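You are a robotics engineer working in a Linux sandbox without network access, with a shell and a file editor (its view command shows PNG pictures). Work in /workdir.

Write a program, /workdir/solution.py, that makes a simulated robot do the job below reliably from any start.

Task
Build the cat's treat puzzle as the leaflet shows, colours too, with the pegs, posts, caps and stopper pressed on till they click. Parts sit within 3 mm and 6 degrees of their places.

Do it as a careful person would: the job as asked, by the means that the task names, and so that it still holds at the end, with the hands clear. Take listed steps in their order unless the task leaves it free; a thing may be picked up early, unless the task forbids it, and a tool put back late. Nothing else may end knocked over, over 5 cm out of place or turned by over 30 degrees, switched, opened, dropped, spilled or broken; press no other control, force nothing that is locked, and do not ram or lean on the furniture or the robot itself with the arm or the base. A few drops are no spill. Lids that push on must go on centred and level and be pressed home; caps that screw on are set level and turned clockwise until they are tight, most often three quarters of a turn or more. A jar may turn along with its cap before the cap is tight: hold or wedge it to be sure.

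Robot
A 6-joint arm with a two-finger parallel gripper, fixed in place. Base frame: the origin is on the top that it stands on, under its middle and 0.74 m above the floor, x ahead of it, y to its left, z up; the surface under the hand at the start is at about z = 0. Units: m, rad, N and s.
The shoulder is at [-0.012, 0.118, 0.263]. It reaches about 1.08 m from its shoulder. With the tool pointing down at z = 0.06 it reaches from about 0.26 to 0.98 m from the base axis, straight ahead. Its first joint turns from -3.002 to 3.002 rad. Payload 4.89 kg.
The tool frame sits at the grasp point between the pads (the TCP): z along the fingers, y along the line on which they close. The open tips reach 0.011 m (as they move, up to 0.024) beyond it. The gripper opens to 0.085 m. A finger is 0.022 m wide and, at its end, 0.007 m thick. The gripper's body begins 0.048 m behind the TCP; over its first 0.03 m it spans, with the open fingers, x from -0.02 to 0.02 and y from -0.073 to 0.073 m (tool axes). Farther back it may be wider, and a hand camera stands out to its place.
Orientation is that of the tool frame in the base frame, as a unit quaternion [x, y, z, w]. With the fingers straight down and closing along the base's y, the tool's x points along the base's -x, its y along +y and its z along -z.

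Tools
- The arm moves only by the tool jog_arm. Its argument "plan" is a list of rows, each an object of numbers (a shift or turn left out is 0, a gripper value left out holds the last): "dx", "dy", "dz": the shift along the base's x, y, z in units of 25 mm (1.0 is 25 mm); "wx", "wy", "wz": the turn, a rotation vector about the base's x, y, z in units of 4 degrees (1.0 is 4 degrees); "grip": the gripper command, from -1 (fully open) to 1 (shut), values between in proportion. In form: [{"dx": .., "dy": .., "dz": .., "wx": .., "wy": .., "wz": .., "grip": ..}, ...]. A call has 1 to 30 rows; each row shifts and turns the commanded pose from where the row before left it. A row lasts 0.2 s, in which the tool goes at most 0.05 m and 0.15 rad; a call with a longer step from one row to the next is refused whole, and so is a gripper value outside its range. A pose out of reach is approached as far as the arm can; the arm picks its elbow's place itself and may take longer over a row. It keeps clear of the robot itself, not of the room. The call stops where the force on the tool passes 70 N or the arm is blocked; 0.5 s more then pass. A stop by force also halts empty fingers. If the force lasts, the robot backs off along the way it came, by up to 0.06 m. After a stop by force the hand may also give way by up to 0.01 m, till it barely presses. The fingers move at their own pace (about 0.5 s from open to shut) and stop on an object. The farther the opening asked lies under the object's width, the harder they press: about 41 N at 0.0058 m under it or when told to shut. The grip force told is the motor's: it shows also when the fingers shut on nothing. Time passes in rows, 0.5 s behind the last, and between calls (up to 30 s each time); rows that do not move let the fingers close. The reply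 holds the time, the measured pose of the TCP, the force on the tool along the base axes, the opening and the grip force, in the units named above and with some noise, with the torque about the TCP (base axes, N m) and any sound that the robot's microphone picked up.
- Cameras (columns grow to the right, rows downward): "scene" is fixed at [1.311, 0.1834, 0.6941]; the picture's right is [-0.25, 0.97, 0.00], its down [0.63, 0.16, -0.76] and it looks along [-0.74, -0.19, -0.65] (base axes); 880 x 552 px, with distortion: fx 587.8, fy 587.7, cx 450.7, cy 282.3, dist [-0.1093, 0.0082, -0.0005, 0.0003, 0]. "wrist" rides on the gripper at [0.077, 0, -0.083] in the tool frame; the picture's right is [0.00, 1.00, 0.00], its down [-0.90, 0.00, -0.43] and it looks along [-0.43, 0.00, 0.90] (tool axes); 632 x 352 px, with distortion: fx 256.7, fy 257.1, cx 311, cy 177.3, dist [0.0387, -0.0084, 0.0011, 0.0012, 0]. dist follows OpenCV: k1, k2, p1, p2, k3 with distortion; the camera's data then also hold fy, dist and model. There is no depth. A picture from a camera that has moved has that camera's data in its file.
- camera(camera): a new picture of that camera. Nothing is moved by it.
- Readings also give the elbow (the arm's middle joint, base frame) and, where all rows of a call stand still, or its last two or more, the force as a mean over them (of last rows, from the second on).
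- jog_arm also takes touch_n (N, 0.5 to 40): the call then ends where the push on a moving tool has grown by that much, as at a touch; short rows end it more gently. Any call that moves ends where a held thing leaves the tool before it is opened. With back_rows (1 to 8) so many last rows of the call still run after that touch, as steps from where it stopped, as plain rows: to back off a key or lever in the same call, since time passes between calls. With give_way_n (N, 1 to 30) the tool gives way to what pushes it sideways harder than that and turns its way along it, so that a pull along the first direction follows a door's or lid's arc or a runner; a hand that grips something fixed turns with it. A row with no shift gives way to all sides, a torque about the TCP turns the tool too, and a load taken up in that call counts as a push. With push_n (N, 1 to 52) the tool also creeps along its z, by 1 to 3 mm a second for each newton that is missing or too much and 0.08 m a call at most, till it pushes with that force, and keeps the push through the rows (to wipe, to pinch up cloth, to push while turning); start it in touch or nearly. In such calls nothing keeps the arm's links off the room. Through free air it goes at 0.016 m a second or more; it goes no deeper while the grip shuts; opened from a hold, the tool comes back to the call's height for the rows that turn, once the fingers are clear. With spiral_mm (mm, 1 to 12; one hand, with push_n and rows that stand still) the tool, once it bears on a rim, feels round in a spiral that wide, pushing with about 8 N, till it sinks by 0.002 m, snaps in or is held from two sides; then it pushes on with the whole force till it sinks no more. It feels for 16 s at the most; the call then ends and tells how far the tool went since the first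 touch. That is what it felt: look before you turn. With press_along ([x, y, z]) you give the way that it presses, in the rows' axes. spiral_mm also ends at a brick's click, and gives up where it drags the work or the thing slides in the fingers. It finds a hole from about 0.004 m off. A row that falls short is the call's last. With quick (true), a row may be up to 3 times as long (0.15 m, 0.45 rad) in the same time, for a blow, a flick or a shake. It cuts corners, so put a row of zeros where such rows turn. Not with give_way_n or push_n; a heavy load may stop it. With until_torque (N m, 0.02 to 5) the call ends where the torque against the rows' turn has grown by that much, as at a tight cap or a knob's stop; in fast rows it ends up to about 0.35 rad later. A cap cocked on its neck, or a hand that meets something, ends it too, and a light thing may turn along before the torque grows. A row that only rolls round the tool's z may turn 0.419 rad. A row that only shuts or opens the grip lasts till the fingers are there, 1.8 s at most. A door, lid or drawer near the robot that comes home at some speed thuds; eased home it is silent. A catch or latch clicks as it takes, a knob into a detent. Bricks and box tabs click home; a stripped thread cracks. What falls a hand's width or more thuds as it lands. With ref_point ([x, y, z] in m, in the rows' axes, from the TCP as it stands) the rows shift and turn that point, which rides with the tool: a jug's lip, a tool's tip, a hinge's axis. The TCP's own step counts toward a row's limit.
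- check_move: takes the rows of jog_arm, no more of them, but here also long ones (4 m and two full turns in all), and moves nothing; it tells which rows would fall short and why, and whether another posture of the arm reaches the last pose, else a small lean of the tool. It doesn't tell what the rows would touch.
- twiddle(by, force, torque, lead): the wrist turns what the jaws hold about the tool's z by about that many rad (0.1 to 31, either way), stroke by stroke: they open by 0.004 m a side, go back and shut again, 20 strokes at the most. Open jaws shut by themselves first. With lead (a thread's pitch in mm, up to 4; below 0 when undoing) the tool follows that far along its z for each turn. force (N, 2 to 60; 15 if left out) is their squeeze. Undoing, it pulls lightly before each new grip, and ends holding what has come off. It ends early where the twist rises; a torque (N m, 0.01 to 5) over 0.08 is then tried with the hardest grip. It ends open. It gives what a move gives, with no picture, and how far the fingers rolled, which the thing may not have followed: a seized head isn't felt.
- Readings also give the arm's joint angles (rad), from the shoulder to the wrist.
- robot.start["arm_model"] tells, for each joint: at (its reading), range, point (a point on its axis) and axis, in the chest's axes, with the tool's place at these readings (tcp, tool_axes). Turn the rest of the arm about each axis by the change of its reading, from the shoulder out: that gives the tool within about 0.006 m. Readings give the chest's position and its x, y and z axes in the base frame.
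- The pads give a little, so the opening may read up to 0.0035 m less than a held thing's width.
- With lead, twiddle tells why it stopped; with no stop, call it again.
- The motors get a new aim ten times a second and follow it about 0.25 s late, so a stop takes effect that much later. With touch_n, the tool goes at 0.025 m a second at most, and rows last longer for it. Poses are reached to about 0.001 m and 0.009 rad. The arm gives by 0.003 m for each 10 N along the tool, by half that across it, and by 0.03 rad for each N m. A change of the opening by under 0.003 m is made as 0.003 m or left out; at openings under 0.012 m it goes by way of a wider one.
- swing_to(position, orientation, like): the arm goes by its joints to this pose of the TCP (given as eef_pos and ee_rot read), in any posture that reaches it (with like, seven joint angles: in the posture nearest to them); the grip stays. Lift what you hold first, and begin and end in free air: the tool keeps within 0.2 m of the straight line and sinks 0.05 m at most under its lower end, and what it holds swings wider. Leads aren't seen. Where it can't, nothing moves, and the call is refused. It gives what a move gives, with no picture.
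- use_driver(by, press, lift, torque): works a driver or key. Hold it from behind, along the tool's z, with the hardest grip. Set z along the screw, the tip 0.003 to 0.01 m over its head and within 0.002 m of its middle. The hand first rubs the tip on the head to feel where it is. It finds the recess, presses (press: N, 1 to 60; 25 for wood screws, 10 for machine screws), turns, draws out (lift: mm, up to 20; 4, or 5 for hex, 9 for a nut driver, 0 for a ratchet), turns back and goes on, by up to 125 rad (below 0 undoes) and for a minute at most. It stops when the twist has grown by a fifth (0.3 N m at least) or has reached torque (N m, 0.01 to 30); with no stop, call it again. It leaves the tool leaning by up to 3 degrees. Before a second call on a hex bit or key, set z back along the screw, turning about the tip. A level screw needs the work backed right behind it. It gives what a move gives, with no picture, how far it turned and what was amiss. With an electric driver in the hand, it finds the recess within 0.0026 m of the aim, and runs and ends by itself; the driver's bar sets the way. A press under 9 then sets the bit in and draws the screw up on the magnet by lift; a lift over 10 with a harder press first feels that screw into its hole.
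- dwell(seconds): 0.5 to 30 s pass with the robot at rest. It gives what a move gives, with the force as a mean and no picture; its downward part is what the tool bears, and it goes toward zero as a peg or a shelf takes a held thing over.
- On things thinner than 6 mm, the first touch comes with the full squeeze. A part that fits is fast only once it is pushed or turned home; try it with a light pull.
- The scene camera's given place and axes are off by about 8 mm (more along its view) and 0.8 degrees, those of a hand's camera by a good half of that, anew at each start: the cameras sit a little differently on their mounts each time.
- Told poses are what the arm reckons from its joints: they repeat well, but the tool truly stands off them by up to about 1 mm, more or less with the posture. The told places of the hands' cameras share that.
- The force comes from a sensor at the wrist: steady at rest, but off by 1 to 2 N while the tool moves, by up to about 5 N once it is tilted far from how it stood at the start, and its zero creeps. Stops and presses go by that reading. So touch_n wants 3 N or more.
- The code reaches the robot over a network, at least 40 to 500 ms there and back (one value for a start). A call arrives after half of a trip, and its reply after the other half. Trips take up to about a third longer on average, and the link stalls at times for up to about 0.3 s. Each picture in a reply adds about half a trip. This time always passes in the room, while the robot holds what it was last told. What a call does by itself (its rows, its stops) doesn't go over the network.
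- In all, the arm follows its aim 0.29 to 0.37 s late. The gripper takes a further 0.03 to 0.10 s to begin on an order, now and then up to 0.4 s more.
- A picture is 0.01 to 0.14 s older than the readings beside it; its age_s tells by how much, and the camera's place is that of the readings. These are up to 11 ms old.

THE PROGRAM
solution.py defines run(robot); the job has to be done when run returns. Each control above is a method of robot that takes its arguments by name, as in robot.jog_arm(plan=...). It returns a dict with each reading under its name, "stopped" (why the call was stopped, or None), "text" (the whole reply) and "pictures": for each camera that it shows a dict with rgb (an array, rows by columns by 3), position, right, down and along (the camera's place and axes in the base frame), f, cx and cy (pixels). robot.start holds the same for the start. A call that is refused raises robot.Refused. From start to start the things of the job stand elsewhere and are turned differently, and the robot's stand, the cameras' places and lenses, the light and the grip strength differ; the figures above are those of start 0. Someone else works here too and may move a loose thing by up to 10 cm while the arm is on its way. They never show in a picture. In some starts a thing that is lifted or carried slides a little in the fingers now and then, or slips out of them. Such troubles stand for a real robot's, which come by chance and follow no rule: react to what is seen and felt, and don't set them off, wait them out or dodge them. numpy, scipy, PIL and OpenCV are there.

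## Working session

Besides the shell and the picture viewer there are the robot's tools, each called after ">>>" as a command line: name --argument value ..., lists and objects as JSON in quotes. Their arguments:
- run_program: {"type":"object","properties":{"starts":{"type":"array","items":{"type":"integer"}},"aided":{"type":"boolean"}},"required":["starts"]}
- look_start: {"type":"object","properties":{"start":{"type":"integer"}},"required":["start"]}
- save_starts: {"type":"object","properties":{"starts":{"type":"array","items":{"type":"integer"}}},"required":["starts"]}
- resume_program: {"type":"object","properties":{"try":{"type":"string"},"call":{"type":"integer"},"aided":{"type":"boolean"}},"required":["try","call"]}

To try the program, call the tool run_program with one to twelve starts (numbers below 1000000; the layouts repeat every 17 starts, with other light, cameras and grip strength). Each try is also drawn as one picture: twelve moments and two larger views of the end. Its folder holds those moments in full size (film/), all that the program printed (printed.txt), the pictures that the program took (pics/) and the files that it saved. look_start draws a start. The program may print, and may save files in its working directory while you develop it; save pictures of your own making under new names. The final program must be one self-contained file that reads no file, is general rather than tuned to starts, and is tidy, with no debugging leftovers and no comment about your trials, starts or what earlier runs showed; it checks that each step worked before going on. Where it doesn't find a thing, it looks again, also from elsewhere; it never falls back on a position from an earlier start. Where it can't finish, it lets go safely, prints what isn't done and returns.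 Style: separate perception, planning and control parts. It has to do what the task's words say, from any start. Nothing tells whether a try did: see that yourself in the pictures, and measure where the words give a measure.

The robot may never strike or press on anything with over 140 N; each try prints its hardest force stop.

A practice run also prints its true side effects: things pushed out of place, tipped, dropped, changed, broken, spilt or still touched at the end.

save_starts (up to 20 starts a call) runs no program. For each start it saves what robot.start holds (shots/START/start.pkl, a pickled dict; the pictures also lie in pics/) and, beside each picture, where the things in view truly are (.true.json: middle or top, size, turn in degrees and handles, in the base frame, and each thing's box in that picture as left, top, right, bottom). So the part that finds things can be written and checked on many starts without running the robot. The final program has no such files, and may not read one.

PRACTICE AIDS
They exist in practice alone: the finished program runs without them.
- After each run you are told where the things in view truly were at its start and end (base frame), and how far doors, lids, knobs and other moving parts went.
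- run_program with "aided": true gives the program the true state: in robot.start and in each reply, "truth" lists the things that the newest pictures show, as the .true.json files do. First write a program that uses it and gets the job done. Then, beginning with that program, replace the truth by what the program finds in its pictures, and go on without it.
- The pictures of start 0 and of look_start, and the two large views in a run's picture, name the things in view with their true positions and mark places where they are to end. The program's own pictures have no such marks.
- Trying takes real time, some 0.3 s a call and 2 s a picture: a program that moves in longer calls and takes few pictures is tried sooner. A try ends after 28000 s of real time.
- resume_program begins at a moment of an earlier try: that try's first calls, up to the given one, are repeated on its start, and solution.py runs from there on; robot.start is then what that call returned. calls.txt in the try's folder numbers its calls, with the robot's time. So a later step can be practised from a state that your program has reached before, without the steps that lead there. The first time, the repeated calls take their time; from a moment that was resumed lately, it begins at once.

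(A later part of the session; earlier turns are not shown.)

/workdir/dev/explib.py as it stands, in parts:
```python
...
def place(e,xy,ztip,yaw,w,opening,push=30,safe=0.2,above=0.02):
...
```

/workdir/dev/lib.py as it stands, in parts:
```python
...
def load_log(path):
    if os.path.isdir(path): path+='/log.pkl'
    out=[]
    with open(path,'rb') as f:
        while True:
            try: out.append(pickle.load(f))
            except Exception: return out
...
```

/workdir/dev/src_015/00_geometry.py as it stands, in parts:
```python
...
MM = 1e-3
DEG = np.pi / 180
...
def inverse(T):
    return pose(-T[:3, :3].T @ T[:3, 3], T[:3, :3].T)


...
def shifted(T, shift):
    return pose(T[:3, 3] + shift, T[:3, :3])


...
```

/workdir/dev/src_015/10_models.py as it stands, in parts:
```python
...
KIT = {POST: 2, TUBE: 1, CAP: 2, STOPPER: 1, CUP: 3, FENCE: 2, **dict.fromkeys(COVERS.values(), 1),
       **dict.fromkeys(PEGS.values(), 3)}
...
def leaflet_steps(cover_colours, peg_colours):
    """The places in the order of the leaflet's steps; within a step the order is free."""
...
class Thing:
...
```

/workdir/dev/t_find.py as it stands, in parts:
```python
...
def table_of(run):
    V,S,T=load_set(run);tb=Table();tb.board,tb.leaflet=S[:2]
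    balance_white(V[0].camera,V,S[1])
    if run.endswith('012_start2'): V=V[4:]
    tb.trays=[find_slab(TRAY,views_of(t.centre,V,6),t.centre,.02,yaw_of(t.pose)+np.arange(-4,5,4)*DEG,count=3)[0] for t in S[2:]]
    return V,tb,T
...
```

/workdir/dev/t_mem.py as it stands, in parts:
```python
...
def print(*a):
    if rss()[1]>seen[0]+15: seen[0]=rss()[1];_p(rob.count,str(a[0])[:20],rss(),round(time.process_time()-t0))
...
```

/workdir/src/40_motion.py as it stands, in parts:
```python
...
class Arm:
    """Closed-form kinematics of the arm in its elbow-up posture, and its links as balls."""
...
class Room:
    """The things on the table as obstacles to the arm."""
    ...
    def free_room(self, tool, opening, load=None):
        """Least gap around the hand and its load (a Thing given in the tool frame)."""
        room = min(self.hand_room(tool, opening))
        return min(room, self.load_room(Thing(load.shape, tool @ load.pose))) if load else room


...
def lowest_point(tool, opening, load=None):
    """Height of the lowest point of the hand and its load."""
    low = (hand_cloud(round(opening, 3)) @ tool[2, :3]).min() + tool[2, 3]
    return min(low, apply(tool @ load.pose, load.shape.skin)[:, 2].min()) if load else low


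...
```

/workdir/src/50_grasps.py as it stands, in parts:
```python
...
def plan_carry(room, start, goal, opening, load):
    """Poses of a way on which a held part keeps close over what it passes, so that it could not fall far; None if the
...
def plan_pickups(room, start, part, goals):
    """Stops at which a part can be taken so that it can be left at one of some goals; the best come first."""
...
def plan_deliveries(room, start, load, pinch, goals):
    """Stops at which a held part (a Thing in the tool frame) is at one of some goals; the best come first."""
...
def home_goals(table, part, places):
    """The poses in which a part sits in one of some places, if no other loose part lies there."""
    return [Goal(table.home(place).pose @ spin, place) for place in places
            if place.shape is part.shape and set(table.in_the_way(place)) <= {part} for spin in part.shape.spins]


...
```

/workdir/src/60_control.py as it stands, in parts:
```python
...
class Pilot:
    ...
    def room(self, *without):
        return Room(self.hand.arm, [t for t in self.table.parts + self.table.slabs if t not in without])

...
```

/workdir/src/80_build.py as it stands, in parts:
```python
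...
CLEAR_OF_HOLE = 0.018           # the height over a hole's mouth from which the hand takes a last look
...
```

```bash
cd /workdir && cat > dev/t_carry.py <<'EOF'
exec(open('/workdir/dev/t_find.py').read().split("if __name__")[0])
SH={s.name:s for s in KIT}
for run in sys.argv[1:]:
    V,tb,T=table_of(run);L=load_log(run);r=L[0][2];arm=Arm(r['arm_model'],np.array(r['chest position']))
    tb.loose=[Thing(SH[n],p) for n,p in pickle.load(open(run+'/found.pkl','rb'))]
    start=V[-1].tool;print('==',run)
    for step in leaflet_steps(['red','yellow','blue'],['orange','teal','orange','teal','orange','teal']):
        todo=list(step)
        for part in sorted([p for p in tb.loose if any(pl.shape is p.shape for pl in step)],key=lambda p:-p.tilt):
            tb.loose.remove(part);room=Room(arm,tb.parts+tb.slabs);t0=time.time()
            st=next(plan_pickups(room,start,part,home_goals(tb,part,todo)),None)
            if st is not None:
                load=Thing(part.shape,inverse(st.tool)@st.part.pose);op=st.pinch.width*MM;t0=time.time()
                res=[]
                for d in itertools.islice(plan_deliveries(room,st.tool,load,st.pinch,home_goals(tb,load,todo)),4):
                    way=plan_carry(room,st.tool,shifted(d.tool,Z*(d.goal.place.depth*MM+CLEAR_OF_HOLE)),op,load)
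                    res.append(way is not None)
                    if way: break
                print('  ',part.shape.name,round(part.tilt/DEG),res,len(way) if way else None,np.round([1e3*lowest_point(T,op,load) for T in way[::max(len(way)//8,1)]]) if way else '', 'room %.1f'%(1e3*min(room.free_room(T,op,load) for T in way[len(way)//4:-4])) if way else '','%.1fs'%(time.time()-t0))
            pl=st.goal.place if st and st.goal.place else [p for p in todo if p.shape is part.shape][0]
            todo.remove(pl);tb.seated.append(pl)
EOF
export OMP_NUM_THREADS=1; ls runs | tr '\n' ' '; time python dev/t_carry.py runs/012_start4 runs/012_start0 2>&1 | tail -50
```

```text
002_start16 004_start0 005_start5 006_start5 007_start5 008_start5 009_start1 009_start5 010_start5 011_start5 012_start0 012_start1 012_start10 012_start12 012_start13 012_start15 012_start16 012_start2 012_start4 012_start6 012_start7 012_start9 013_start7 014_start11 014_start6 015_start0 015_start1 015_start10 015_start12 015_start15 015_start16 015_start2 015_start3 015_start4 015_start5 015_start7 015_start9 == runs/012_start4
   post 0 [True] 28 [11. 36. 36. 36. 44. 44. 36. 36. 36. 39.] room 12.2 0.1s
   post 0 [True] 29 [11. 36. 36. 36. 36. 36. 36. 50. 36. 36.] room 8.9 0.1s
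   tube 0 [True] 61 [ 25.  57.  58.  58.  36.  36.  60. 110. 111.] room 12.9 0.1s
   cap 0 [True] 26 [ 23.  36.  44.  44.  44.  61.  91. 111. 111.] room 12.5 0.1s
   cap 0 [True] 27 [ 23.  36.  36.  66.  96. 108. 116. 114. 114.] room 9.9 0.1s
   stopper 0 [True] 37 [ 19.  36.  36.  36.  36.  56.  96. 116. 116. 118.] room 12.5 0.2s
   cup 0 [True] 40 [ 7. 36. 40. 40. 36. 36. 36. 36.] room 12.8 0.2s
   cup 0 [True] 35 [24. 55. 65. 65. 55. 36. 36. 36. 36.] room 10.5 0.2s
   cup 0 [True] 34 [23. 36. 36. 36. 36. 36. 36. 36. 36.] room 11.5 0.1s
   red cover 0 [True] 41 [ 7. 36. 36. 36. 36. 36. 49. 57. 61.] room 12.9 0.1s
   yellow cover 0 [True] 25 [23. 36. 36. 36. 54. 62. 62. 62. 61.] room 14.4 0.1s
   blue cover 0 [True] 48 [23. 36. 36. 36. 36. 36. 45. 64.] room 13.3 0.1s
   fence 0 [True] 33 [13. 36. 36. 36. 36. 36. 36. 36. 39.] room 15.1 0.1s
   fence 0 [True] 34 [12. 36. 36. 36. 36. 36. 36. 36. 36.] room 15.1 0.1s
   tall peg 0 [True] 21 [13. 28. 36. 36. 36. 36. 36. 36. 36. 36. 39.] room 15.3 0.1s
   tall peg 0 [True] 39 [13. 36. 36. 36. 36. 36. 36. 36. 50. 36.] room 12.8 0.1s
   tall peg 0 [True] 37 [13. 36. 36. 36. 36. 36. 36. 37. 53. 39.] room 10.0 0.1s
   short peg 0 [True] 43 [13. 36. 36. 36. 36. 36. 36. 36. 36.] room 9.3 0.2s
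Traceback (most recent call last):
  File "/workdir/dev/t_carry.py", line 5, in <module>
    tb.loose=[Thing(SH[n],p) for n,p in pickle.load(open(run+'/found.pkl','rb'))]
                                                    ~~~~^^^^^^^^^^^^^^^^^^^^^^^
FileNotFoundError: [Errno 2] No such file or directory: 'runs/012_start0/found.pkl'
real	0m43.645s
user	0m42.276s
sys	0m0.796s
```

>>> run_program --starts '[0,1,2,7,10,13,15,16]' --aided true

```text
start 0: the program ran to its end; ended at 1306 s after 649 calls; force stops 0; side effects: none; picture: runs/016_start0/film.png
truly, at the start (base frame, m): cat puzzle board middle [0.608, -0.071, 0.011], turned 45.0 degrees; treat cup middle [0.307, -0.33, 0.035], turned 46.0 degrees; red cup cover middle [0.262, -0.158, 0.013], turned 115.0 degrees; treat cup middle [0.346, -0.285, 0.035], turned 145.0 degrees; yellow cup cover middle [0.382, -0.088, 0.013], turned -140.0 degrees; treat cup middle [0.414, -0.208, 0.035], turned -72.0 degrees; blue cup cover middle [0.212, -0.21, 0.013], turned -176.0 degrees; wavy fence middle [0.902, 0.072, 0.026], turned 45.0 degrees; wavy fence middle [0.866, 0.107, 0.026], turned 45.0 degrees; treat tube middle [0.866, 0.209, 0.05], turned 31.0 degrees; tall peg middle [0.544, -0.36, 0.008], turned -70.0 degrees; short peg middle [0.369, -0.371, 0.026], turned 46.0 degrees; tall peg middle [0.41, -0.327, 0.036], turned 46.0 degrees; short peg middle [0.449, -0.365, 0.026], turned 46.0 degrees; tall peg middle [0.452, -0.284, 0.036], turned 46.0 degrees; short peg middle [0.491, -0.321, 0.026], turned 46.0 degrees
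truly, at the end (base frame, m): cat puzzle board middle [0.608, -0.07, 0.011], turned 45.0 degrees; treat cup middle [0.567, -0.024, 0.027], turned 166.0 degrees; red cup cover middle [0.474, -0.118, 0.05], turned 151.0 degrees; treat cup middle [0.52, -0.071, 0.027], turned 168.0 degrees; yellow cup cover middle [0.52, -0.071, 0.05], turned -123.0 degrees; treat cup middle [0.474, -0.117, 0.027], turned -58.0 degrees; blue cup cover middle [0.567, -0.024, 0.05], turned -81.0 degrees; wavy fence middle [0.681, -0.034, 0.03], turned 45.0 degrees; wavy fence middle [0.719, -0.07, 0.03], turned 45.0 degrees; treat tube middle [0.643, 0.043, 0.069], turned 45.0 degrees; tall peg middle [0.525, -0.183, 0.04], turned 0.0 degrees; short peg middle [0.629, -0.157, 0.03], turned 49.0 degrees; tall peg middle [0.591, -0.118, 0.04], turned 60.0 degrees; short peg middle [0.558, -0.151, 0.03], turned 87.0 degrees; tall peg middle [0.596, -0.189, 0.04], turned 61.0 degrees; short peg middle [0.563, -0.221, 0.03], turned 26.0 degrees
the puzzle is built
calls 649 real 2053s waited 1902s began 22:17:04

start 1: the program ran to its end; ended at 1681 s after 711 calls; force stops 0; side effects: none; picture: runs/016_start1/film.png
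truly, at the start (base frame, m): cat puzzle board middle [0.375, -0.434, 0.011], turned 2.0 degrees; treat cup middle [-0.001, -0.41, 0.035], turned 0.0 degrees; red cup cover middle [0.072, -0.327, 0.031], turned 0.0 degrees; treat cup middle [0.077, -0.428, 0.035], turned -60.0 degrees; yellow cup cover middle [0.141, -0.311, 0.031], turned -141.0 degrees; treat cup middle [0.145, -0.41, 0.035], turned 0.0 degrees; blue cup cover middle [-0.001, -0.327, 0.031], turned 0.0 degrees; wavy fence middle [0.703, -0.547, 0.026], turned 0.0 degrees; wavy fence middle [0.702, -0.497, 0.026], turned 0.0 degrees; treat tube middle [0.771, -0.407, 0.05], turned 179.0 degrees; tall peg middle [0.012, -0.537, 0.036], turned 0.0 degrees; short peg middle [0.012, -0.483, 0.026], turned 0.0 degrees; tall peg middle [0.016, -0.588, 0.008], turned -105.0 degrees; short peg middle [0.072, -0.537, 0.026], turned 0.0 degrees; tall peg middle [0.132, -0.483, 0.036], turned 0.0 degrees; short peg middle [0.072, -0.483, 0.026], turned 76.0 degrees
truly, at the end (base frame, m): cat puzzle board middle [0.374, -0.435, 0.011], turned 1.0 degrees; treat cup middle [0.376, -0.373, 0.027], turned -98.0 degrees; red cup cover middle [0.245, -0.375, 0.05], turned 43.0 degrees; treat cup middle [0.311, -0.374, 0.027], turned -14.0 degrees; yellow cup cover middle [0.312, -0.373, 0.05], turned -136.0 degrees; treat cup middle [0.245, -0.375, 0.027], turned 30.0 degrees; blue cup cover middle [0.377, -0.373, 0.05], turned -34.0 degrees; wavy fence middle [0.453, -0.458, 0.03], turned 2.0 degrees; wavy fence middle [0.453, -0.511, 0.03], turned 2.0 degrees; treat tube middle [0.478, -0.375, 0.069], turned -179.0 degrees; tall peg middle [0.284, -0.513, 0.04], turned 17.0 degrees; short peg middle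 [0.33, -0.512, 0.031], turned 88.0 degrees; tall peg middle [0.328, -0.458, 0.04], turned -162.0 degrees; short peg middle [0.238, -0.514, 0.03], turned 42.0 degrees; tall peg middle [0.236, -0.46, 0.04], turned 31.0 degrees; short peg middle [0.282, -0.459, 0.03], turned 133.0 degrees
the puzzle is built
calls 711 real 2585s waited 2411s began 22:17:03

start 2: the program ran to its end; ended at 1728 s after 776 calls; force stops 0; side effects: none; picture: runs/016_start2/film.png
truly, at the start (base frame, m): cat puzzle board middle [0.492, -0.438, 0.011], turned 2.0 degrees; treat cup middle [0.099, -0.46, 0.035], turned 0.0 degrees; red cup cover middle [0.172, -0.377, 0.031], turned 0.0 degrees; treat cup middle [0.172, -0.46, 0.035], turned 0.0 degrees; yellow cup cover middle [0.245, -0.377, 0.031], turned 0.0 degrees; treat cup middle [0.245, -0.46, 0.035], turned 0.0 degrees; blue cup cover middle [0.105, -0.321, 0.021], turned -50.0 degrees; wavy fence middle [0.788, -0.587, 0.026], turned 0.0 degrees; wavy fence middle [0.788, -0.537, 0.026], turned 0.0 degrees; treat tube middle [0.883, -0.459, 0.05], turned 154.0 degrees; tall peg middle [0.112, -0.587, 0.036], turned 0.0 degrees; short peg middle [0.112, -0.533, 0.026], turned 0.0 degrees; tall peg middle [0.293, -0.597, 0.008], turned -169.0 degrees; short peg middle [0.162, -0.627, 0.009], turned 7.0 degrees; tall peg middle [0.232, -0.533, 0.036], turned 0.0 degrees; short peg middle [0.232, -0.587, 0.026], turned 0.0 degrees
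truly, at the end (base frame, m): cat puzzle board middle [0.492, -0.437, 0.011], turned 1.0 degrees; treat cup middle [0.494, -0.376, 0.027], turned 11.0 degrees; red cup cover middle [0.363, -0.377, 0.05], turned 47.0 degrees; treat cup middle [0.429, -0.377, 0.027], turned 18.0 degrees; yellow cup cover middle [0.429, -0.376, 0.05], turned 35.0 degrees; treat cup middle [0.363, -0.378, 0.027], turned 30.0 degrees; blue cup cover middle [0.494, -0.376, 0.05], turned -115.0 degrees; wavy fence middle [0.57, -0.461, 0.03], turned 1.0 degrees; wavy fence middle [0.572, -0.514, 0.03], turned 2.0 degrees; treat tube middle [0.595, -0.379, 0.069], turned -179.0 degrees; tall peg middle [0.402, -0.516, 0.04], turned -2.0 degrees; short peg middle [0.448, -0.515, 0.03], turned 1.0 degrees; tall peg middle [0.446, -0.461, 0.04], turned 167.0 degrees; short peg middle [0.356, -0.517, 0.03], turned -180.0 degrees; tall peg middle [0.355, -0.463, 0.04], turned -1.0 degrees; short peg middle [0.4, -0.462, 0.03], turned 46.0 degrees
the puzzle is built
calls 776 real 2611s waited 2442s began 22:17:28

start 7: the program ran to its end; ended at 1470 s after 810 calls; force stops 0; side effects: none; picture: runs/016_start7/film.png
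truly, at the start (base frame, m): cat puzzle board middle [0.419, -0.466, 0.011], turned 1.0 degrees; treat cup middle [0.049, -0.46, 0.035], turned 0.0 degrees; red cup cover middle [0.112, -0.295, 0.013], turned -57.0 degrees; treat cup middle [0.122, -0.46, 0.035], turned 0.0 degrees; yellow cup cover middle [0.195, -0.377, 0.031], turned 0.0 degrees; treat cup middle [0.206, -0.454, 0.035], turned 98.0 degrees; blue cup cover middle [0.092, -0.375, 0.031], turned 2.0 degrees; wavy fence middle [0.748, -0.568, 0.026], turned 1.0 degrees; wavy fence middle [0.747, -0.518, 0.026], turned 1.0 degrees; treat tube middle [0.801, -0.45, 0.05], turned 1.0 degrees; tall peg middle [0.241, -0.624, 0.008], turned -7.0 degrees; short peg middle [0.196, -0.632, 0.009], turned -21.0 degrees; tall peg middle [0.122, -0.533, 0.036], turned 0.0 degrees; short peg middle [0.104, -0.637, 0.009], turned -115.0 degrees; tall peg middle [0.182, -0.533, 0.036], turned 0.0 degrees; short peg middle [0.182, -0.587, 0.026], turned 0.0 degrees
truly, at the end (base frame, m): cat puzzle board middle [0.419, -0.465, 0.011], turned 2.0 degrees; treat cup middle [0.421, -0.403, 0.027], turned 11.0 degrees; red cup cover middle [0.288, -0.407, 0.05], turned -51.0 degrees; treat cup middle [0.355, -0.405, 0.027], turned 67.0 degrees; yellow cup cover middle [0.354, -0.406, 0.05], turned 43.0 degrees; treat cup middle [0.289, -0.407, 0.027], turned 113.0 degrees; blue cup cover middle [0.422, -0.404, 0.05], turned 48.0 degrees; wavy fence middle [0.497, -0.489, 0.03], turned 2.0 degrees; wavy fence middle [0.499, -0.541, 0.03], turned 2.0 degrees; treat tube middle [0.522, -0.406, 0.069], turned 2.0 degrees; tall peg middle [0.329, -0.543, 0.04], turned -110.0 degrees; short peg middle [0.327,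 -0.49, 0.03], turned 153.0 degrees; tall peg middle [0.373, -0.488, 0.04], turned -7.0 degrees; short peg middle [0.283, -0.545, 0.03], turned 168.0 degrees; tall peg middle [0.281, -0.491, 0.04], turned 17.0 degrees; short peg middle [0.375, -0.542, 0.03], turned 64.0 degrees
the puzzle is built
calls 810 real 2269s waited 2103s began 22:17:26

start 10: the program ran to its end; ended at 1286 s after 665 calls; force stops 1, the hardest at 70 N; side effects: none; picture: runs/016_start10/film.png
truly, at the start (base frame, m): cat puzzle board middle [0.671, -0.013, 0.011], turned 44.0 degrees; treat cup middle [0.372, -0.26, 0.035], turned 45.0 degrees; red cup cover middle [0.365, -0.15, 0.031], turned 45.0 degrees; treat cup middle [0.571, -0.344, 0.021], turned 44.0 degrees; yellow cup cover middle [0.408, -0.1, 0.031], turned -104.0 degrees; treat cup middle [0.425, -0.196, 0.035], turned 176.0 degrees; blue cup cover middle [0.255, -0.156, 0.013], turned 82.0 degrees; wavy fence middle [1.002, 0.146, 0.026], turned 50.0 degrees; wavy fence middle [0.964, 0.178, 0.026], turned 50.0 degrees; treat tube middle [0.948, 0.263, 0.05], turned 50.0 degrees; tall peg middle [0.471, -0.341, 0.036], turned 45.0 degrees; short peg middle [0.433, -0.303, 0.026], turned 45.0 degrees; tall peg middle [0.507, -0.388, 0.008], turned -64.0 degrees; short peg middle [0.64, -0.265, 0.009], turned 26.0 degrees; tall peg middle [0.518, -0.218, 0.036], turned 45.0 degrees; short peg middle [0.556, -0.256, 0.026], turned 45.0 degrees
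truly, at the end (base frame, m): cat puzzle board middle [0.67, -0.015, 0.011], turned 44.0 degrees; treat cup middle [0.582, -0.013, 0.027], turned 46.0 degrees; red cup cover middle [0.535, -0.059, 0.05], turned 47.0 degrees; treat cup middle [0.629, 0.032, 0.027], turned 179.0 degrees; yellow cup cover middle [0.581, -0.013, 0.05], turned -60.0 degrees; treat cup middle [0.535, -0.059, 0.027], turned 179.0 degrees; blue cup cover middle [0.629, 0.033, 0.05], turned 173.0 degrees; wavy fence middle [0.743, 0.021, 0.03], turned 44.0 degrees; wavy fence middle [0.78, -0.016, 0.03], turned 44.0 degrees; treat tube middle [0.706, 0.099, 0.069], turned 44.0 degrees; tall peg middle [0.653, -0.062, 0.04], turned 136.0 degrees; short peg middle [0.62, -0.095, 0.03], turned 85.0 degrees; tall peg middle [0.657, -0.133, 0.04], turned -2.0 degrees; short peg middle [0.624, -0.165, 0.03], turned -121.0 degrees; tall peg middle [0.587, -0.127, 0.04], turned 72.0 degrees; short peg middle [0.69, -0.101, 0.03], turned 89.0 degrees
the puzzle is built
calls 665 real 2063s waited 1925s began 22:17:04

start 13: the program ran to its end; ended at 1346 s after 638 calls; force stops 0; side effects: none; picture: runs/016_start13/film.png
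truly, at the start (base frame, m): cat puzzle board middle [0.479, -0.499, 0.011], turned -3.0 degrees; treat cup middle [0.13, -0.314, 0.025], turned 169.0 degrees; red cup cover middle [0.172, -0.377, 0.031], turned 0.0 degrees; treat cup middle [0.15, -0.448, 0.035], turned 30.0 degrees; yellow cup cover middle [0.215, -0.299, 0.013], turned 6.0 degrees; treat cup middle [0.254, -0.42, 0.035], turned 168.0 degrees; blue cup cover middle [0.099, -0.377, 0.031], turned 0.0 degrees; wavy fence middle [0.807, -0.604, 0.026], turned 1.0 degrees; wavy fence middle [0.807, -0.554, 0.026], turned 1.0 degrees; treat tube middle [0.889, -0.489, 0.05], turned 70.0 degrees; tall peg middle [0.112, -0.587, 0.036], turned 0.0 degrees; short peg middle [0.112, -0.533, 0.026], turned 0.0 degrees; tall peg middle [0.172, -0.533, 0.036], turned 0.0 degrees; short peg middle [0.172, -0.587, 0.026], turned 0.0 degrees; tall peg middle [0.232, -0.533, 0.036], turned 0.0 degrees; short peg middle [0.232, -0.587, 0.026], turned 0.0 degrees
truly, at the end (base frame, m): cat puzzle board middle [0.477, -0.496, 0.011], turned -2.0 degrees; treat cup middle [0.35, -0.43, 0.027], turned 135.0 degrees; red cup cover middle [0.35, -0.43, 0.05], turned -2.0 degrees; treat cup middle [0.483, -0.435, 0.027], turned 42.0 degrees; yellow cup cover middle [0.417, -0.433, 0.05], turned 3.0 degrees; treat cup middle [0.417, -0.433, 0.027], turned -160.0 degrees; blue cup cover middle [0.484, -0.434, 0.05], turned 71.0 degrees; wavy fence middle [0.553, -0.525, 0.03], turned -2.0 degrees; wavy fence middle [0.551, -0.577, 0.03], turned -2.0 degrees; treat tube middle [0.584, -0.444, 0.069], turned 178.0 degrees; tall peg middle [0.43, -0.517, 0.04], turned 35.0 degrees; short peg middle [0.384, -0.515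, 0.03], turned 134.0 degrees; tall peg middle [0.382, -0.569, 0.04], turned -10.0 degrees; short peg middle [0.428, -0.571, 0.03], turned 32.0 degrees; tall peg middle [0.338, -0.514, 0.04], turned 27.0 degrees; short peg middle [0.336, -0.568, 0.03], turned 23.0 degrees
the puzzle is built
calls 638 real 2201s waited 2041s began 22:17:27

start 15: the program ran to its end; ended at 4012 s after 2246 calls; force stops 0; side effects: none; picture: runs/016_start15/film.png
truly, at the start (base frame, m): cat puzzle board middle [0.608, -0.071, 0.011], turned 45.0 degrees; treat cup middle [0.335, -0.327, 0.035], turned -51.0 degrees; red cup cover middle [0.312, -0.218, 0.031], turned 46.0 degrees; treat cup middle [0.371, -0.276, 0.035], turned 46.0 degrees; yellow cup cover middle [0.363, -0.166, 0.031], turned 46.0 degrees; treat cup middle [0.432, -0.201, 0.035], turned -155.0 degrees; blue cup cover middle [0.26, -0.27, 0.031], turned 46.0 degrees; wavy fence middle [0.93, 0.074, 0.026], turned 44.0 degrees; wavy fence middle [0.895, 0.11, 0.026], turned 44.0 degrees; treat tube middle [0.874, 0.203, 0.05], turned 78.0 degrees; tall peg middle [0.42, -0.408, 0.036], turned 46.0 degrees; short peg middle [0.381, -0.37, 0.026], turned 46.0 degrees; tall peg middle [0.423, -0.327, 0.036], turned 46.0 degrees; short peg middle [0.553, -0.35, 0.009], turned -109.0 degrees; tall peg middle [0.526, -0.259, 0.008], turned 28.0 degrees; short peg middle [0.504, -0.322, 0.026], turned 46.0 degrees
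truly, at the end (base frame, m): cat puzzle board middle [0.602, -0.075, 0.011], turned 44.0 degrees; treat cup middle [0.515, -0.074, 0.027], turned 2.0 degrees; red cup cover middle [0.467, -0.12, 0.05], turned 83.0 degrees; treat cup middle [0.562, -0.028, 0.027], turned 135.0 degrees; yellow cup cover middle [0.515, -0.075, 0.05], turned 101.0 degrees; treat cup middle [0.468, -0.121, 0.027], turned -128.0 degrees; blue cup cover middle [0.562, -0.027, 0.05], turned 115.0 degrees; wavy fence middle [0.676, -0.039, 0.03], turned 45.0 degrees; wavy fence middle [0.712, -0.076, 0.03], turned 45.0 degrees; treat tube middle [0.639, 0.039, 0.069], turned 44.0 degrees; tall peg middle [0.59, -0.194, 0.04], turned 94.0 degrees; short peg middle [0.622, -0.161, 0.03], turned 26.0 degrees; tall peg middle [0.519, -0.187, 0.04], turned 93.0 degrees; short peg middle [0.557, -0.226, 0.03], turned 75.0 degrees; tall peg middle [0.526, -0.259, 0.008], turned 28.0 degrees; short peg middle [0.552, -0.155, 0.03], turned 38.0 degrees
not done: the cap at (70, 56) mm on the board
not done: the cap at (140, 56) mm on the board
not done: the tall peg at (-46, -22) mm on the board
calls 2246 real 5624s waited 5191s began 22:17:04

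start 16: the program ran to its end; ended at 1690 s after 746 calls; force stops 0; side effects: none; picture: runs/016_start16/film.png
truly, at the start (base frame, m): cat puzzle board middle [0.476, -0.485, 0.011], turned -172.0 degrees; treat cup middle [0.092, -0.441, 0.035], turned 82.0 degrees; red cup cover middle [0.155, -0.364, 0.031], turned -116.0 degrees; treat cup middle [0.172, -0.46, 0.035], turned 0.0 degrees; yellow cup cover middle [0.215, -0.295, 0.013], turned -178.0 degrees; treat cup middle [0.245, -0.41, 0.035], turned -83.0 degrees; blue cup cover middle [0.078, -0.318, 0.02], turned 175.0 degrees; wavy fence middle [0.807, -0.596, 0.026], turned 3.0 degrees; wavy fence middle [0.805, -0.547, 0.026], turned 3.0 degrees; treat tube middle [0.857, -0.477, 0.05], turned 3.0 degrees; tall peg middle [0.112, -0.587, 0.036], turned 0.0 degrees; short peg middle [0.172, -0.533, 0.026], turned 103.0 degrees; tall peg middle [0.16, -0.627, 0.008], turned -72.0 degrees; short peg middle [0.172, -0.587, 0.026], turned 0.0 degrees; tall peg middle [0.232, -0.533, 0.036], turned 0.0 degrees; short peg middle [0.213, -0.649, 0.009], turned -74.0 degrees
truly, at the end (base frame, m): cat puzzle board middle [0.476, -0.485, 0.011], turned -172.0 degrees; treat cup middle [0.612, -0.528, 0.027], turned 103.0 degrees; red cup cover middle [0.611, -0.528, 0.05], turned 5.0 degrees; treat cup middle [0.546, -0.537, 0.027], turned -26.0 degrees; yellow cup cover middle [0.546, -0.538, 0.05], turned 155.0 degrees; treat cup middle [0.481, -0.547, 0.027], turned -30.0 degrees; blue cup cover middle [0.481, -0.547, 0.05], turned -67.0 degrees; wavy fence middle [0.395, -0.471, 0.03], turned -171.0 degrees; wavy fence middle [0.388, -0.419, 0.03], turned 9.0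 degrees; treat tube middle [0.38, -0.556, 0.069], turned 8.0 degrees; tall peg middle [0.556, -0.396, 0.04], turned 102.0 degrees; short peg middle [0.564, -0.449, 0.03], turned 71.0 degrees; tall peg middle [0.609, -0.443, 0.04], turned -140.0 degrees; short peg middle [0.601, -0.389, 0.03], turned -19.0 degrees; tall peg middle [0.518, -0.456, 0.04], turned -9.0 degrees; short peg middle [0.51, -0.403, 0.03], turned -110.0 degrees
the puzzle is built
calls 746 real 2540s waited 2378s began 22:17:28
```

```bash
cd /workdir; cp -r src dev/src_016; for s in 0 1 2 7 10 13 16; do echo == $s; grep -E "setback|slipped|moved|hunt|SPIRAL|tap |press|verify again|REFUSED|no view|park|parts" runs/016_start$s/trace.txt | cut -c1-210; done
```

```text
== 0
[38]    parts [('tall peg', 0.77, 93), ('yellow cover', 0.55, 0)] missing []
[39]    leaflet moved 0.26 0.69 [43.12  2.79 -0.62]
[227]       SPIRAL [-0.49  1.92  0.55] [0.22 0.16 7.58] False  it sank and bears again, or is h
[259]       SPIRAL [-0.61  0.43 -0.44] [-1.58  0.8   6.76] False  it sank and bears again, or is h
[290]       SPIRAL [-0.74 -0.6   1.06] [-1.35  0.17  7.07] False  it sank and bears again, or is h
[310] setback: the yellow cover has moved
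[317] setback: the yellow cover is not where it was
== 1
[42]    parts [('tall peg', 0.8, 93)] missing []
[65]       SPIRAL [-3.23 -1.46  2.12] [-2.1   0.5   7.82] False  it sank and bears again, or is h
[151]       SPIRAL [-0.16 -1.49 -0.76] [-1.23  0.15  6.65] False  it sank and bears again, or is h
[180]       SPIRAL [ 1.24 -1.07  0.92] [-0.89  0.7   7.09] False  it sank and bears again, or is h
[240]       SPIRAL [-0.07 -0.37 -0.52] [-0.19  0.34  7.89] False  it sank and bears again, or is h
[275]       SPIRAL [ 0.79 -0.9  -1.17] [-0.42 -0.1   7.17] False  it sank and bears again, or is h
[305]       SPIRAL [ 1.31  0.1  -0.73] [1.28 1.25 6.97] False  it sank and bears again, or is h
[498]    park [  62.4  -384.33   26.59] tilt 90 cost 8.2 lean 5
== 2
[40]    parts [('post', 0.6, 0), ('cup', 0.58, 0), ('post', 0.59, 0), ('tall peg', 0.65, 93), ('short peg', 0.56, 90), ('blue cover', 0.73, 50)] missing []
[64]       SPIRAL [-3.94 -1.84  1.25] [-0.77  0.92  7.44] False  it sank and bears again, or is h
[95]       SPIRAL [-3.1  -1.25  0.21] [-0.34  0.67  7.42] True  it sank and bears again, or is h
[126]       SPIRAL [ 0.14 -1.73 -0.38] [-0.34 -0.87  5.38] False  it sank and bears again, or is h
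[147] setback: the cap has moved
[156] setback: the cap is not where it was
[179]       SPIRAL [ 0.44 -0.58  1.59] [-0.65 -0.75  8.51] False  it sank and bears again, or is h
[199] setback: the cap has moved
[226]       SPIRAL [-0.57 -1.27  4.4 ] [-0.22 -0.44  7.56] False  it sank and bears again, or is h
[289]       SPIRAL [ 0.95 -0.65 -0.8 ] [-0.47 -0.53  7.81] False  it sank and bears again, or is h
[533]    park [ 221.27 -393.82   26.95] tilt 90 cost 8.1 lean 9
[598]    park [ 172.17 -414.79   26.74] tilt 90 cost 7.6 lean 0
[692]       tap [ 1.94 -0.47] [ 1.64 -0.35 12.08] [-0.3 -0.4  1.4] False
[694]       tap [-1.94  0.47] [-1.26 -0.35  5.98] [ 1.3 -3.2  5. ] False
[725]       tap [ 1.45 -1.38] [ 1.26 -1.15 11.67] [0.1 0.4 0.8] False
[727]       tap [-1.45  1.38] [-0.94  0.95 11.57] [-0.4  0.4  1. ] False
[729]       tap [1.9  0.54] [ 1.26  1.05 11.57] [0.2 0.5 1.5] False
[731]       tap [-1.9  -0.54] [-1.04 -1.25  5.47] [ 1.6 -1.5  4.9] False
== 7
[41]    parts [('post', 0.59, 0), ('short peg', 0.77, 90), ('tall peg', 0.67, 93), ('short peg', 0.7, 90)] missing []
[139] setback: the cap has moved
[146] setback: the cap is not where it was
[170]       SPIRAL [-1.34 -0.14  0.59] [-0.48  1.5   7.26] False  it sank and bears again, or is h
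[199]       SPIRAL [-1.09  3.4   1.32] [0.   1.49 6.8 ] False  it sank and bears again, or is h
[323]       SPIRAL [-0.25  0.74 -0.46] [0.74 0.83 6.68] False  it sank and bears again, or is h
[510]    park [ 152.8  -395.45   27.01] tilt 90 cost 7.7 lean 5
[548]       tap [1.37 1.45] [0.75 1.61 4.94] [-0.9  1.   7.7] False
[578]    park [  62.15 -415.16   27.05] tilt 90 cost 7.7 lean 15
[640]    park [ 161.4  -385.42   27.12] tilt 90 cost 8.0 lean 0
[700]       tap [2.   0.06] [0.84 0.24 7.28] [ 0.4  0.1 -1.6] False
[722] setback: a move was stopped (stopped in row 27: the held thing left the tool; the commanded pose is now the measured one)
[722] the short peg has slipped out
[733]    hunt short peg [ 0.37 -0.55  0.  ] [(0.75, array([ 411.4 , -633.23,    9.02]), 90)]
[762]       tap [-1.76  0.95] [-1.83  0.64  5.62] [-1.5 -1.2  6.4] False
== 10
[40]    parts [('tall peg', 0.8, 93), ('cup', 0.58, 90), ('short peg', 0.75, 90)] missing []
[59]       SPIRAL [-1.22 -2.94  0.39] [0.41 0.25 6.97] False  it sank and bears again, or is h
[229]       SPIRAL [-1.27  0.97 10.73] [0.52 1.49 7.75] False  it sank and bears again, or is h
[230] setback: the cup did not go into its place
[240]       SPIRAL [-0.13  3.76  2.19] [-0.35  1.33  7.42] False  it sank and bears again, or is h
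[349] setback: the fingers did not get hold of the red cover
[589]       tap [-1.74 -0.99] [-0.89 -0.44  5.16] [0.8 3.  6.7] False
== 13
[40]    parts [('yellow cover', 0.59, 0), ('cup', 0.77, 32)] missing []
[61]       SPIRAL [-2.87  3.02  0.51] [-0.63  0.01  8.02] False 
[123]       SPIRAL [-3.8   5.12 -1.89] [0.63 0.46 6.95] False 
[184]       SPIRAL [0.44 0.37 0.39] [-0.85  0.38  7.78] False  it sank and bears again, or is h
[586]       tap [1.46 1.37] [0.34 0.35 9.59] [-1.7 -0.1  0.7] False
[588]       tap [-1.46 -1.37] [-0.26 -0.25  9.49] [0.  0.4 0.7] False
[590]       tap [-0.44  1.92] [-0.26  0.35  4.69] [ 0.5 -1.9  7.3] False
== 16
[42]    parts [('cup', 0.59, 0), ('post', 0.59, 0), ('post', 0.57, 0), ('tall peg', 0.78, 93), ('short peg', 0.62, 90), ('blue cover', 0.71, 39)] missing []
[157]       SPIRAL [ 2.51 -0.65  3.  ] [0.69 1.3  8.4 ] False  it sank and bears again, or is h
[172]    press (70, 56, 90) touch 1.5
[192] setback: the fingers did not get hold of the cap
[475]       SPIRAL [1.33 1.9  0.53] [1.13 0.52 6.3 ] False  it sank and bears again, or is h
[573]    park [ 131.38 -405.37   27.05] tilt 90 cost 7.4 lean 0
```

View /workdir/runs/016_start15/film.png

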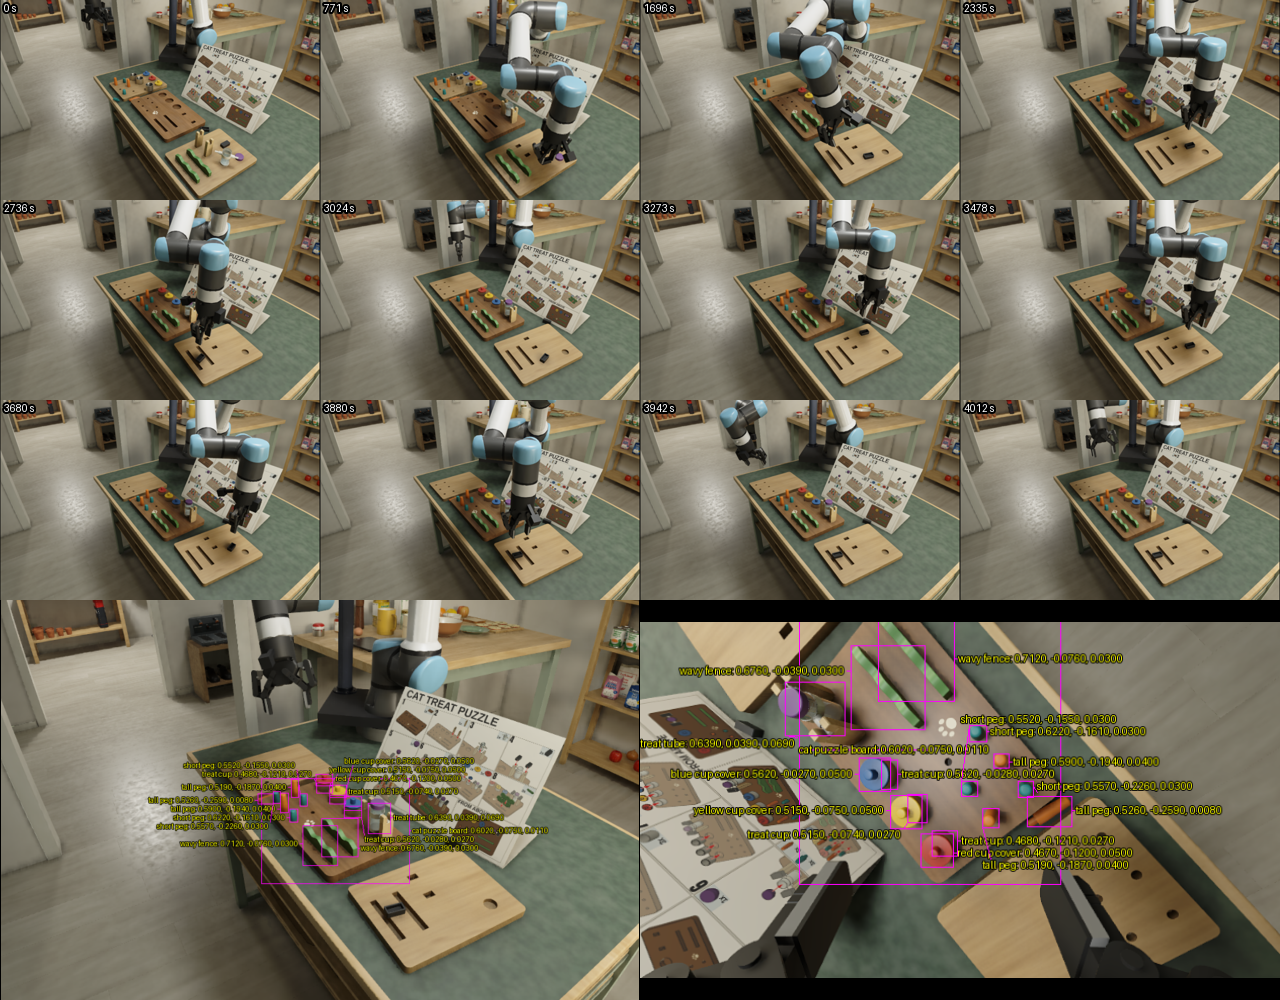

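```bash
cd /workdir && grep -vE "track|carry|aim error" runs/016_start15/trace.txt | cut -c1-190 | head -150
```

```text
[4]    board 0.9 [607.81 -77.21   2.72] 44.58154249033818
[11]    calibrated 0.91 [608.42 -71.46   0.07] [ 3.8  -4.76  1.72] [0.9  0.89 0.88 0.9 ]
[14]    leaflet 0.66 0.5 [554.77 150.2    0.61] 55.17331586920223
[22]    calibrated 0.9 [608.39 -71.39  -0.44] [ 3.55 -5.16  1.52] [0.9  0.89 0.88 0.89 0.83 0.84 0.86]
[24]    plan (['red', 'yellow', 'blue'], ['orange', 'teal', 'orange', 'teal', 'orange', 'teal'])
[32]    tray 0.89 0.81 [332.03 -13.86   0.14] 4
[40]    tray 0.82 0.85 [-312.95    7.77    0.08] 4
[40]    parts [('cap', 0.55, 180), ('tall peg', 0.77, 93), ('short peg', 0.64, 90)] missing []
[45]       refit post 0.52 291 [0.44 0.11 0.34] tilt 0.0
[45]   take post tilt 0 [806.02 102.18  48.91]
[49]    pick w 12 open 28 cost 1.1 lean 0 to (140, 56, 8)
[51]       hover 0.63 0.7 128 [-0.15  0.18  0.02] 0.1
[54]       grip 12.0 [-0.35  0.15 -0.15] [-0.84 -0.45 -0.51]
[55]    seat (140, 56, 8) cost 0.0 lean 0
[57]       load 0.6 [0.35 0.58 1.93] | swung 0.56 [0.15 0.49 0.86] 1.7 115
[60]       touch -0.8 [0.3 0.  0.5] False
[61]       push 13 -1.1 [-1.59 -0.54 11.46] False
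[62]       push 24 -2.1 [-4.95 -0.43 21.37] True
[75]       refit post 0.51 305 [ 0.77  0.02 -0.14] tilt 0.0
[75]   take post tilt 0 [845.55 140.49  48.73]
[79]    pick w 12 open 22 cost 1.0 lean 0 to (70, 56, 8)
[80]       hover 0.63 0.72 129 [0.08 0.03 0.01] 0.6
[83]       grip 12.0 [ 0.34 -0.45  0.67] [-0.36 -0.7   0.17]
[85]    seat (70, 56, 8) cost 0.1 lean 0
[86]       load 0.67 [0.3  0.46 1.61] | swung 0.6 [0.14 0.41 0.73] 1.6 116
[88]       touch -0.5 [ 0.1 -0.4 -0.3] False
[89]       push 13 -0.6 [-2.49 -0.33 11.61] False
[90]       push 23 -1.6 [-6.18 -1.82 21.44] True
[101]       refit tube 0.62 682 [ 0.17 -0.15 -0.24] tilt 0.0
[101]   take tube tilt 0 [874.44 202.55  49.34]
[105]    pick w 32.4 open 48 cost 0.1 lean 0 to (105, 56, 37.3)
[109]       hover 0.6 0.56 354 [0.11 0.09 0.01] 0.2
[112]       grip 31.9 [-0.08  0.31  0.57] [ 0.86 -0.74  0.58]
[114]    seat (105, 56, 37.3) cost 0.1 lean 0
[116]       load 0.54 [0.01 0.51 0.01] | swung 0.53 [ 0.03  0.52 -0.01] -0.5 324
[119]       touch -0.7 [0.  1.  1.4] False
[120]       push 13 -0.7 [-3.56  1.4  12.3 ] False
[126]       verify 0.53 322 [ 0.57 -0.02 -0.1 ] 0.3
[135]       refit cap 0.62 183 [-0.84  0.55 -0.87] tilt 89.5
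[135]   take cap tilt 90 [686.8  121.74   5.6 ]
[145]       refit cap 0.58 193 [-0.39 -0.28  0.13] tilt 0.0
[145]   take cap tilt 0 [783.19 204.69  24.4 ]
[149]    pick w 37 open 53 cost 3.2 lean 0 to (140, 56, 90)
[150]       hover 0.56 0.47 70 [-0.53  0.16 -0.12] 0.7
[153]       grip 36.7 [-0.33  0.68  1.12] [0.94 0.24 0.49]
[154]    seat (140, 56, 90) cost 1.1 lean 0
[155]       load 0.34 [ 0.05 -0.02  0.48] | swung 0.61 [-1.58 -0.02  2.42] -20.1 70
[156]    seat (70, 56, 90) cost 1.3 lean 20
[157]       load 0.55 [-0.03  0.02 -0.57] | swung 0.56 [-0.04  0.02 -0.39] 2.0 70
[159]       touch 8.7 [ 0.1 -0.3  1. ] False
[160]       SPIRAL [3.41 1.9  3.14] [-0.24  0.34  7.41] False  it sank and bears again, or is h
[161]       push 13 3.1 [-3.93  0.46 12.75] False
[162]       push 24 1.4 [-5.98  0.47 21.82] False
[163]       push 29 0.2 [-5.88  2.53 27.97] False
[168]       verify 0.12 60 [0.01 0.02 0.  ] 0.0
[176]       verify again 0.09 191 [-1.22  0.11 -0.28] 8.0
[176] setback: the cap at (70, 56) mm on the board does not sit right
[186]    hunt cap [0.62 0.02 0.  ] []
[194]    hunt cap [ 0.61 -0.07  0.  ] [(0.48, array([ 604.31, -263.14,   19.26]), 138)]
[200]       refit cap 0.15 254 [-1.07  0.33 -0.04] tilt 140.9
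[206]       refit cap 0.33 179 [0.73 0.21 1.99] tilt 83.3
[206] setback: the cap is not where it was
[213]       refit cap 0.62 262 [1.23 0.5  0.99] tilt 180.0
[213]   take cap tilt 180 [688.03 122.24   6.59]
[221]    pick w 19 open 29 cost 14.5 lean 0 to None
[222]       hover 0.64 0.62 89 [ 0.45  0.22 -0.11] 0.3
[225]       grip 18.5 [-0.3   0.4  -0.06] [-0.68  0.13  0.72]
[226]    park [761.31 191.8   24.42] tilt 180 cost 13.2 lean 0
[227]       load 0.42 [ 0.05 -0.01  0.29] | swung 0.53 [-0.09 -0.02 -0.57] 4.6 89
[229]       down [ 0.75 -0.2  -0.5 ] [0.1 0.2 1.2]
[240]       refit cap 0.45 240 [ 2.85  0.08 -2.38] tilt 128.7
[240]   take cap tilt 129 [ 495.75 -217.26   10.31]
[251]    pick w 37 open 47 cost 13.5 lean 2 to None
[253]       hover 0.44 0.34 60 [ 0.12 -0.16  0.33] 2.2
[256]       grip 0.0 [-0.57  0.79  0.46] [-0.32  0.17  0.02]
[257] setback: the fingers did not get hold of the cap
[266]       refit cap 0.34 246 [ 0.69  0.15 -2.39] tilt 132.1
[266] setback: the cap is not where it was
[273]       refit cap 0.58 255 [ 0.85 -0.75  0.26] tilt 180.0
[273]   take cap tilt 180 [762.91 190.83  24.18]
[280]    pick w 37 open 53 cost 10.5 lean 5 to None
[281]       hover 0.61 0.58 91 [-0.42  0.31 -0.25] 0.0
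[284]       grip 36.7 [ 0.68 -0.22  0.36] [0.01 0.06 0.39]
[285]    park [874.59 188.98  24.33] tilt 180 cost 13.2 lean 5
[287]       load 0.51 [ 0.07 -0.07  0.34] | swung 0.58 [-2.69 -0.07  3.62] -17.5 91
[289]       down [ 0.3  -0.04 -0.75] [0.1 0.6 0.9]
[302]       refit cap 0.59 256 [0.32 0.1  0.73] tilt 180.0
[302]   take cap tilt 180 [875.21 189.03  24.31]
[309]    pick w 37 open 53 cost 10.5 lean 5 to None
[310]       hover 0.61 0.58 91 [-0.42 -0.09 -0.27] 0.9
[313]       grip 36.7 [ 0.61 -0.37  0.83] [ 0.61 -0.05  0.86]
[314]    park [747.29 177.3   24.44] tilt 180 cost 13.2 lean 5
[315]       load 0.49 [-0.02  0.02  0.02] | swung 0.62 [-2.97 -0.04  3.45] -16.4 91
[317]       down [ 0.44 -0.22 -0.6 ] [ 0.2 -0.2  0.4]
[328]       refit cap 0.69 201 [ 0.15 -0.77 -1.22] tilt 175.8
[328]   take cap tilt 176 [747.87 176.34  22.62]
[336]    pick w 37 open 53 cost 11.0 lean 2 to None
[338]       hover 0.75 0.7 75 [ 0.17  0.02 -0.32] 1.8
[342]       grip 36.7 [ 0.21  0.45 -0.47] [-0.27 -0.   -0.25]
[343]    park [874.62 189.19  24.4 ] tilt 180 cost 13.2 lean 3
[344]       load 0.48 [-0.07  0.07 -0.31] | swung 0.56 [-1.79  0.08  1.86] -12.8 91
[346]       down [-0.64 -0.07 -1.07] [-0.3 -0.1  0.8]
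[357]       refit cap 0.59 254 [ 0.81 -0.5   0.82] tilt 180.0
[357]   take cap tilt 180 [874.81 188.59  24.15]
[365]    pick w 37 open 53 cost 10.5 lean 5 to None
[366]       hover 0.63 0.61 91 [-0.28  0.42 -0.11] 0.0
[369]       grip 36.7 [-0.28 -0.49  0.39] [0.66 0.31 0.72]
[370]    park [774.69 148.67  24.34] tilt 180 cost 13.2 lean 5
[371]       load 0.48 [-0.04 -0.06 -0.15] | swung 0.57 [-1.25 -0.03  0.68] -3.7 91
[373]       down [-0.18 -0.19 -0.25] [0.2 0.5 0.9]
[384]       refit cap 0.61 254 [ 0.82 -0.01  0.09] tilt 180.0
[384]   take cap tilt 180 [775.32 148.49  24.18]
[392]    pick w 37 open 53 cost 10.5 lean 5 to None
[394]       hover 0.6 0.49 91 [ 0.14 -0.04 -0.14] 0.0
[397]       grip 36.7 [ 0.06 -0.03 -0.51] [-0.37 -0.43 -0.01]
[398]    park [888.98 202.83  24.31] tilt 180 cost 13.3 lean 5
[399]       load 0.44 [0.1  0.07 0.4 ] | swung 0.54 [-2.64  0.1   3.34] -14.8 91
[401]       down [-0.01 -0.13 -0.69] [-0.5  0.6  0.8]
[412]       refit cap 0.61 256 [ 0.13 -0.58  0.69] tilt 180.0
[412]   take cap tilt 180 [889.11 202.11  24.31]
[420]    pick w 37 open 53 cost 10.5 lean 5 to None
[421]       hover 0.63 0.59 91 [-0.4   0.3  -0.19] 0.4
[425]       grip 37.2 [ 0.16 -0.3   0.67] [-0.3  -0.33 -0.35]
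[426]    park [796.22 155.25  24.44] tilt 180 cost 13.2 lean 5
[427]       load 0.49 [ 0.08 -0.06  0.83] | swung 0.54 [-0.48 -0.04  1.02] -2.5 91
[429]       down [ 0.29  0.36 -1.14] [0.4 0.3 0.6]
[440]       refit cap 0.62 254 [ 0.14 -0.11  0.9 ] tilt 180.0
[440]   take cap tilt 180 [796.66 155.51  24.2 ]
[448]    pick w 37 open 53 cost 10.5 lean 5 to None
[450]       hover 0.62 0.53 91 [ 0.14 -0.16 -0.1 ] 0.1
[453]       grip 36.7 [0.73 0.09 0.18] [ 0.37 -0.11  0.36]
[454]    park [888.85 202.86  24.38] tilt 180 cost 13.2 lean 5
[456]       load 0.48 [0.16 0.08 0.66] | swung 0.57 [-2.19  0.11  3.16] -15.1 91
[458]       down [-0.01  0.3  -1.25] [0.4 0.1 1.3]
[469]       refit cap 0.62 256 [-0.02 -0.47  1.21] tilt 180.0
[469]   take cap tilt 180 [888.83 202.7   24.34]
[476]    pick w 37 open 53 cost 10.5 lean 5 to None
[477]       hover 0.64 0.58 91 [-0.27  0.08 -0.18] 0.3
[480]       grip 36.7 [ 0.3   0.51 -0.26] [-0.74 -0.21  0.03]
[481]    park [796.31 155.21  24.45] tilt 180 cost 13.2 lean 5
[482]       load 0.55 [ 0.2  -0.04  1.58] | swung 0.58 [ 0.15 -0.02  1.26] -3.3 91
[484]       down [-0.15 -0.53 -1.75] [ 0.3 -0.5  1. ]
[495]       refit cap 0.63 254 [-0.06 -0.33  1.63] tilt 180.0
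[495]   take cap tilt 180 [796.11 154.35  24.33]
[503]    pick w 37 open 53 cost 10.5 lean 5 to None
[504]       hover 0.58 0.43 91 [ 0.08 -0.1  -0.09] 0.1
[507]       grip 36.7 [-0.04  0.47  0.13] [ 0.   -0.03  0.14]
[508]    park [881.77 195.93  24.42] tilt 180 cost 13.2 lean 5
[510]       load 0.49 [0.19 0.11 0.74] | swung 0.53 [-1.7   0.12  2.6 ] -14.5 91
[512]       down [-0.37 -0.23 -0.92] [ 0.6 -0.2  1.2]
```

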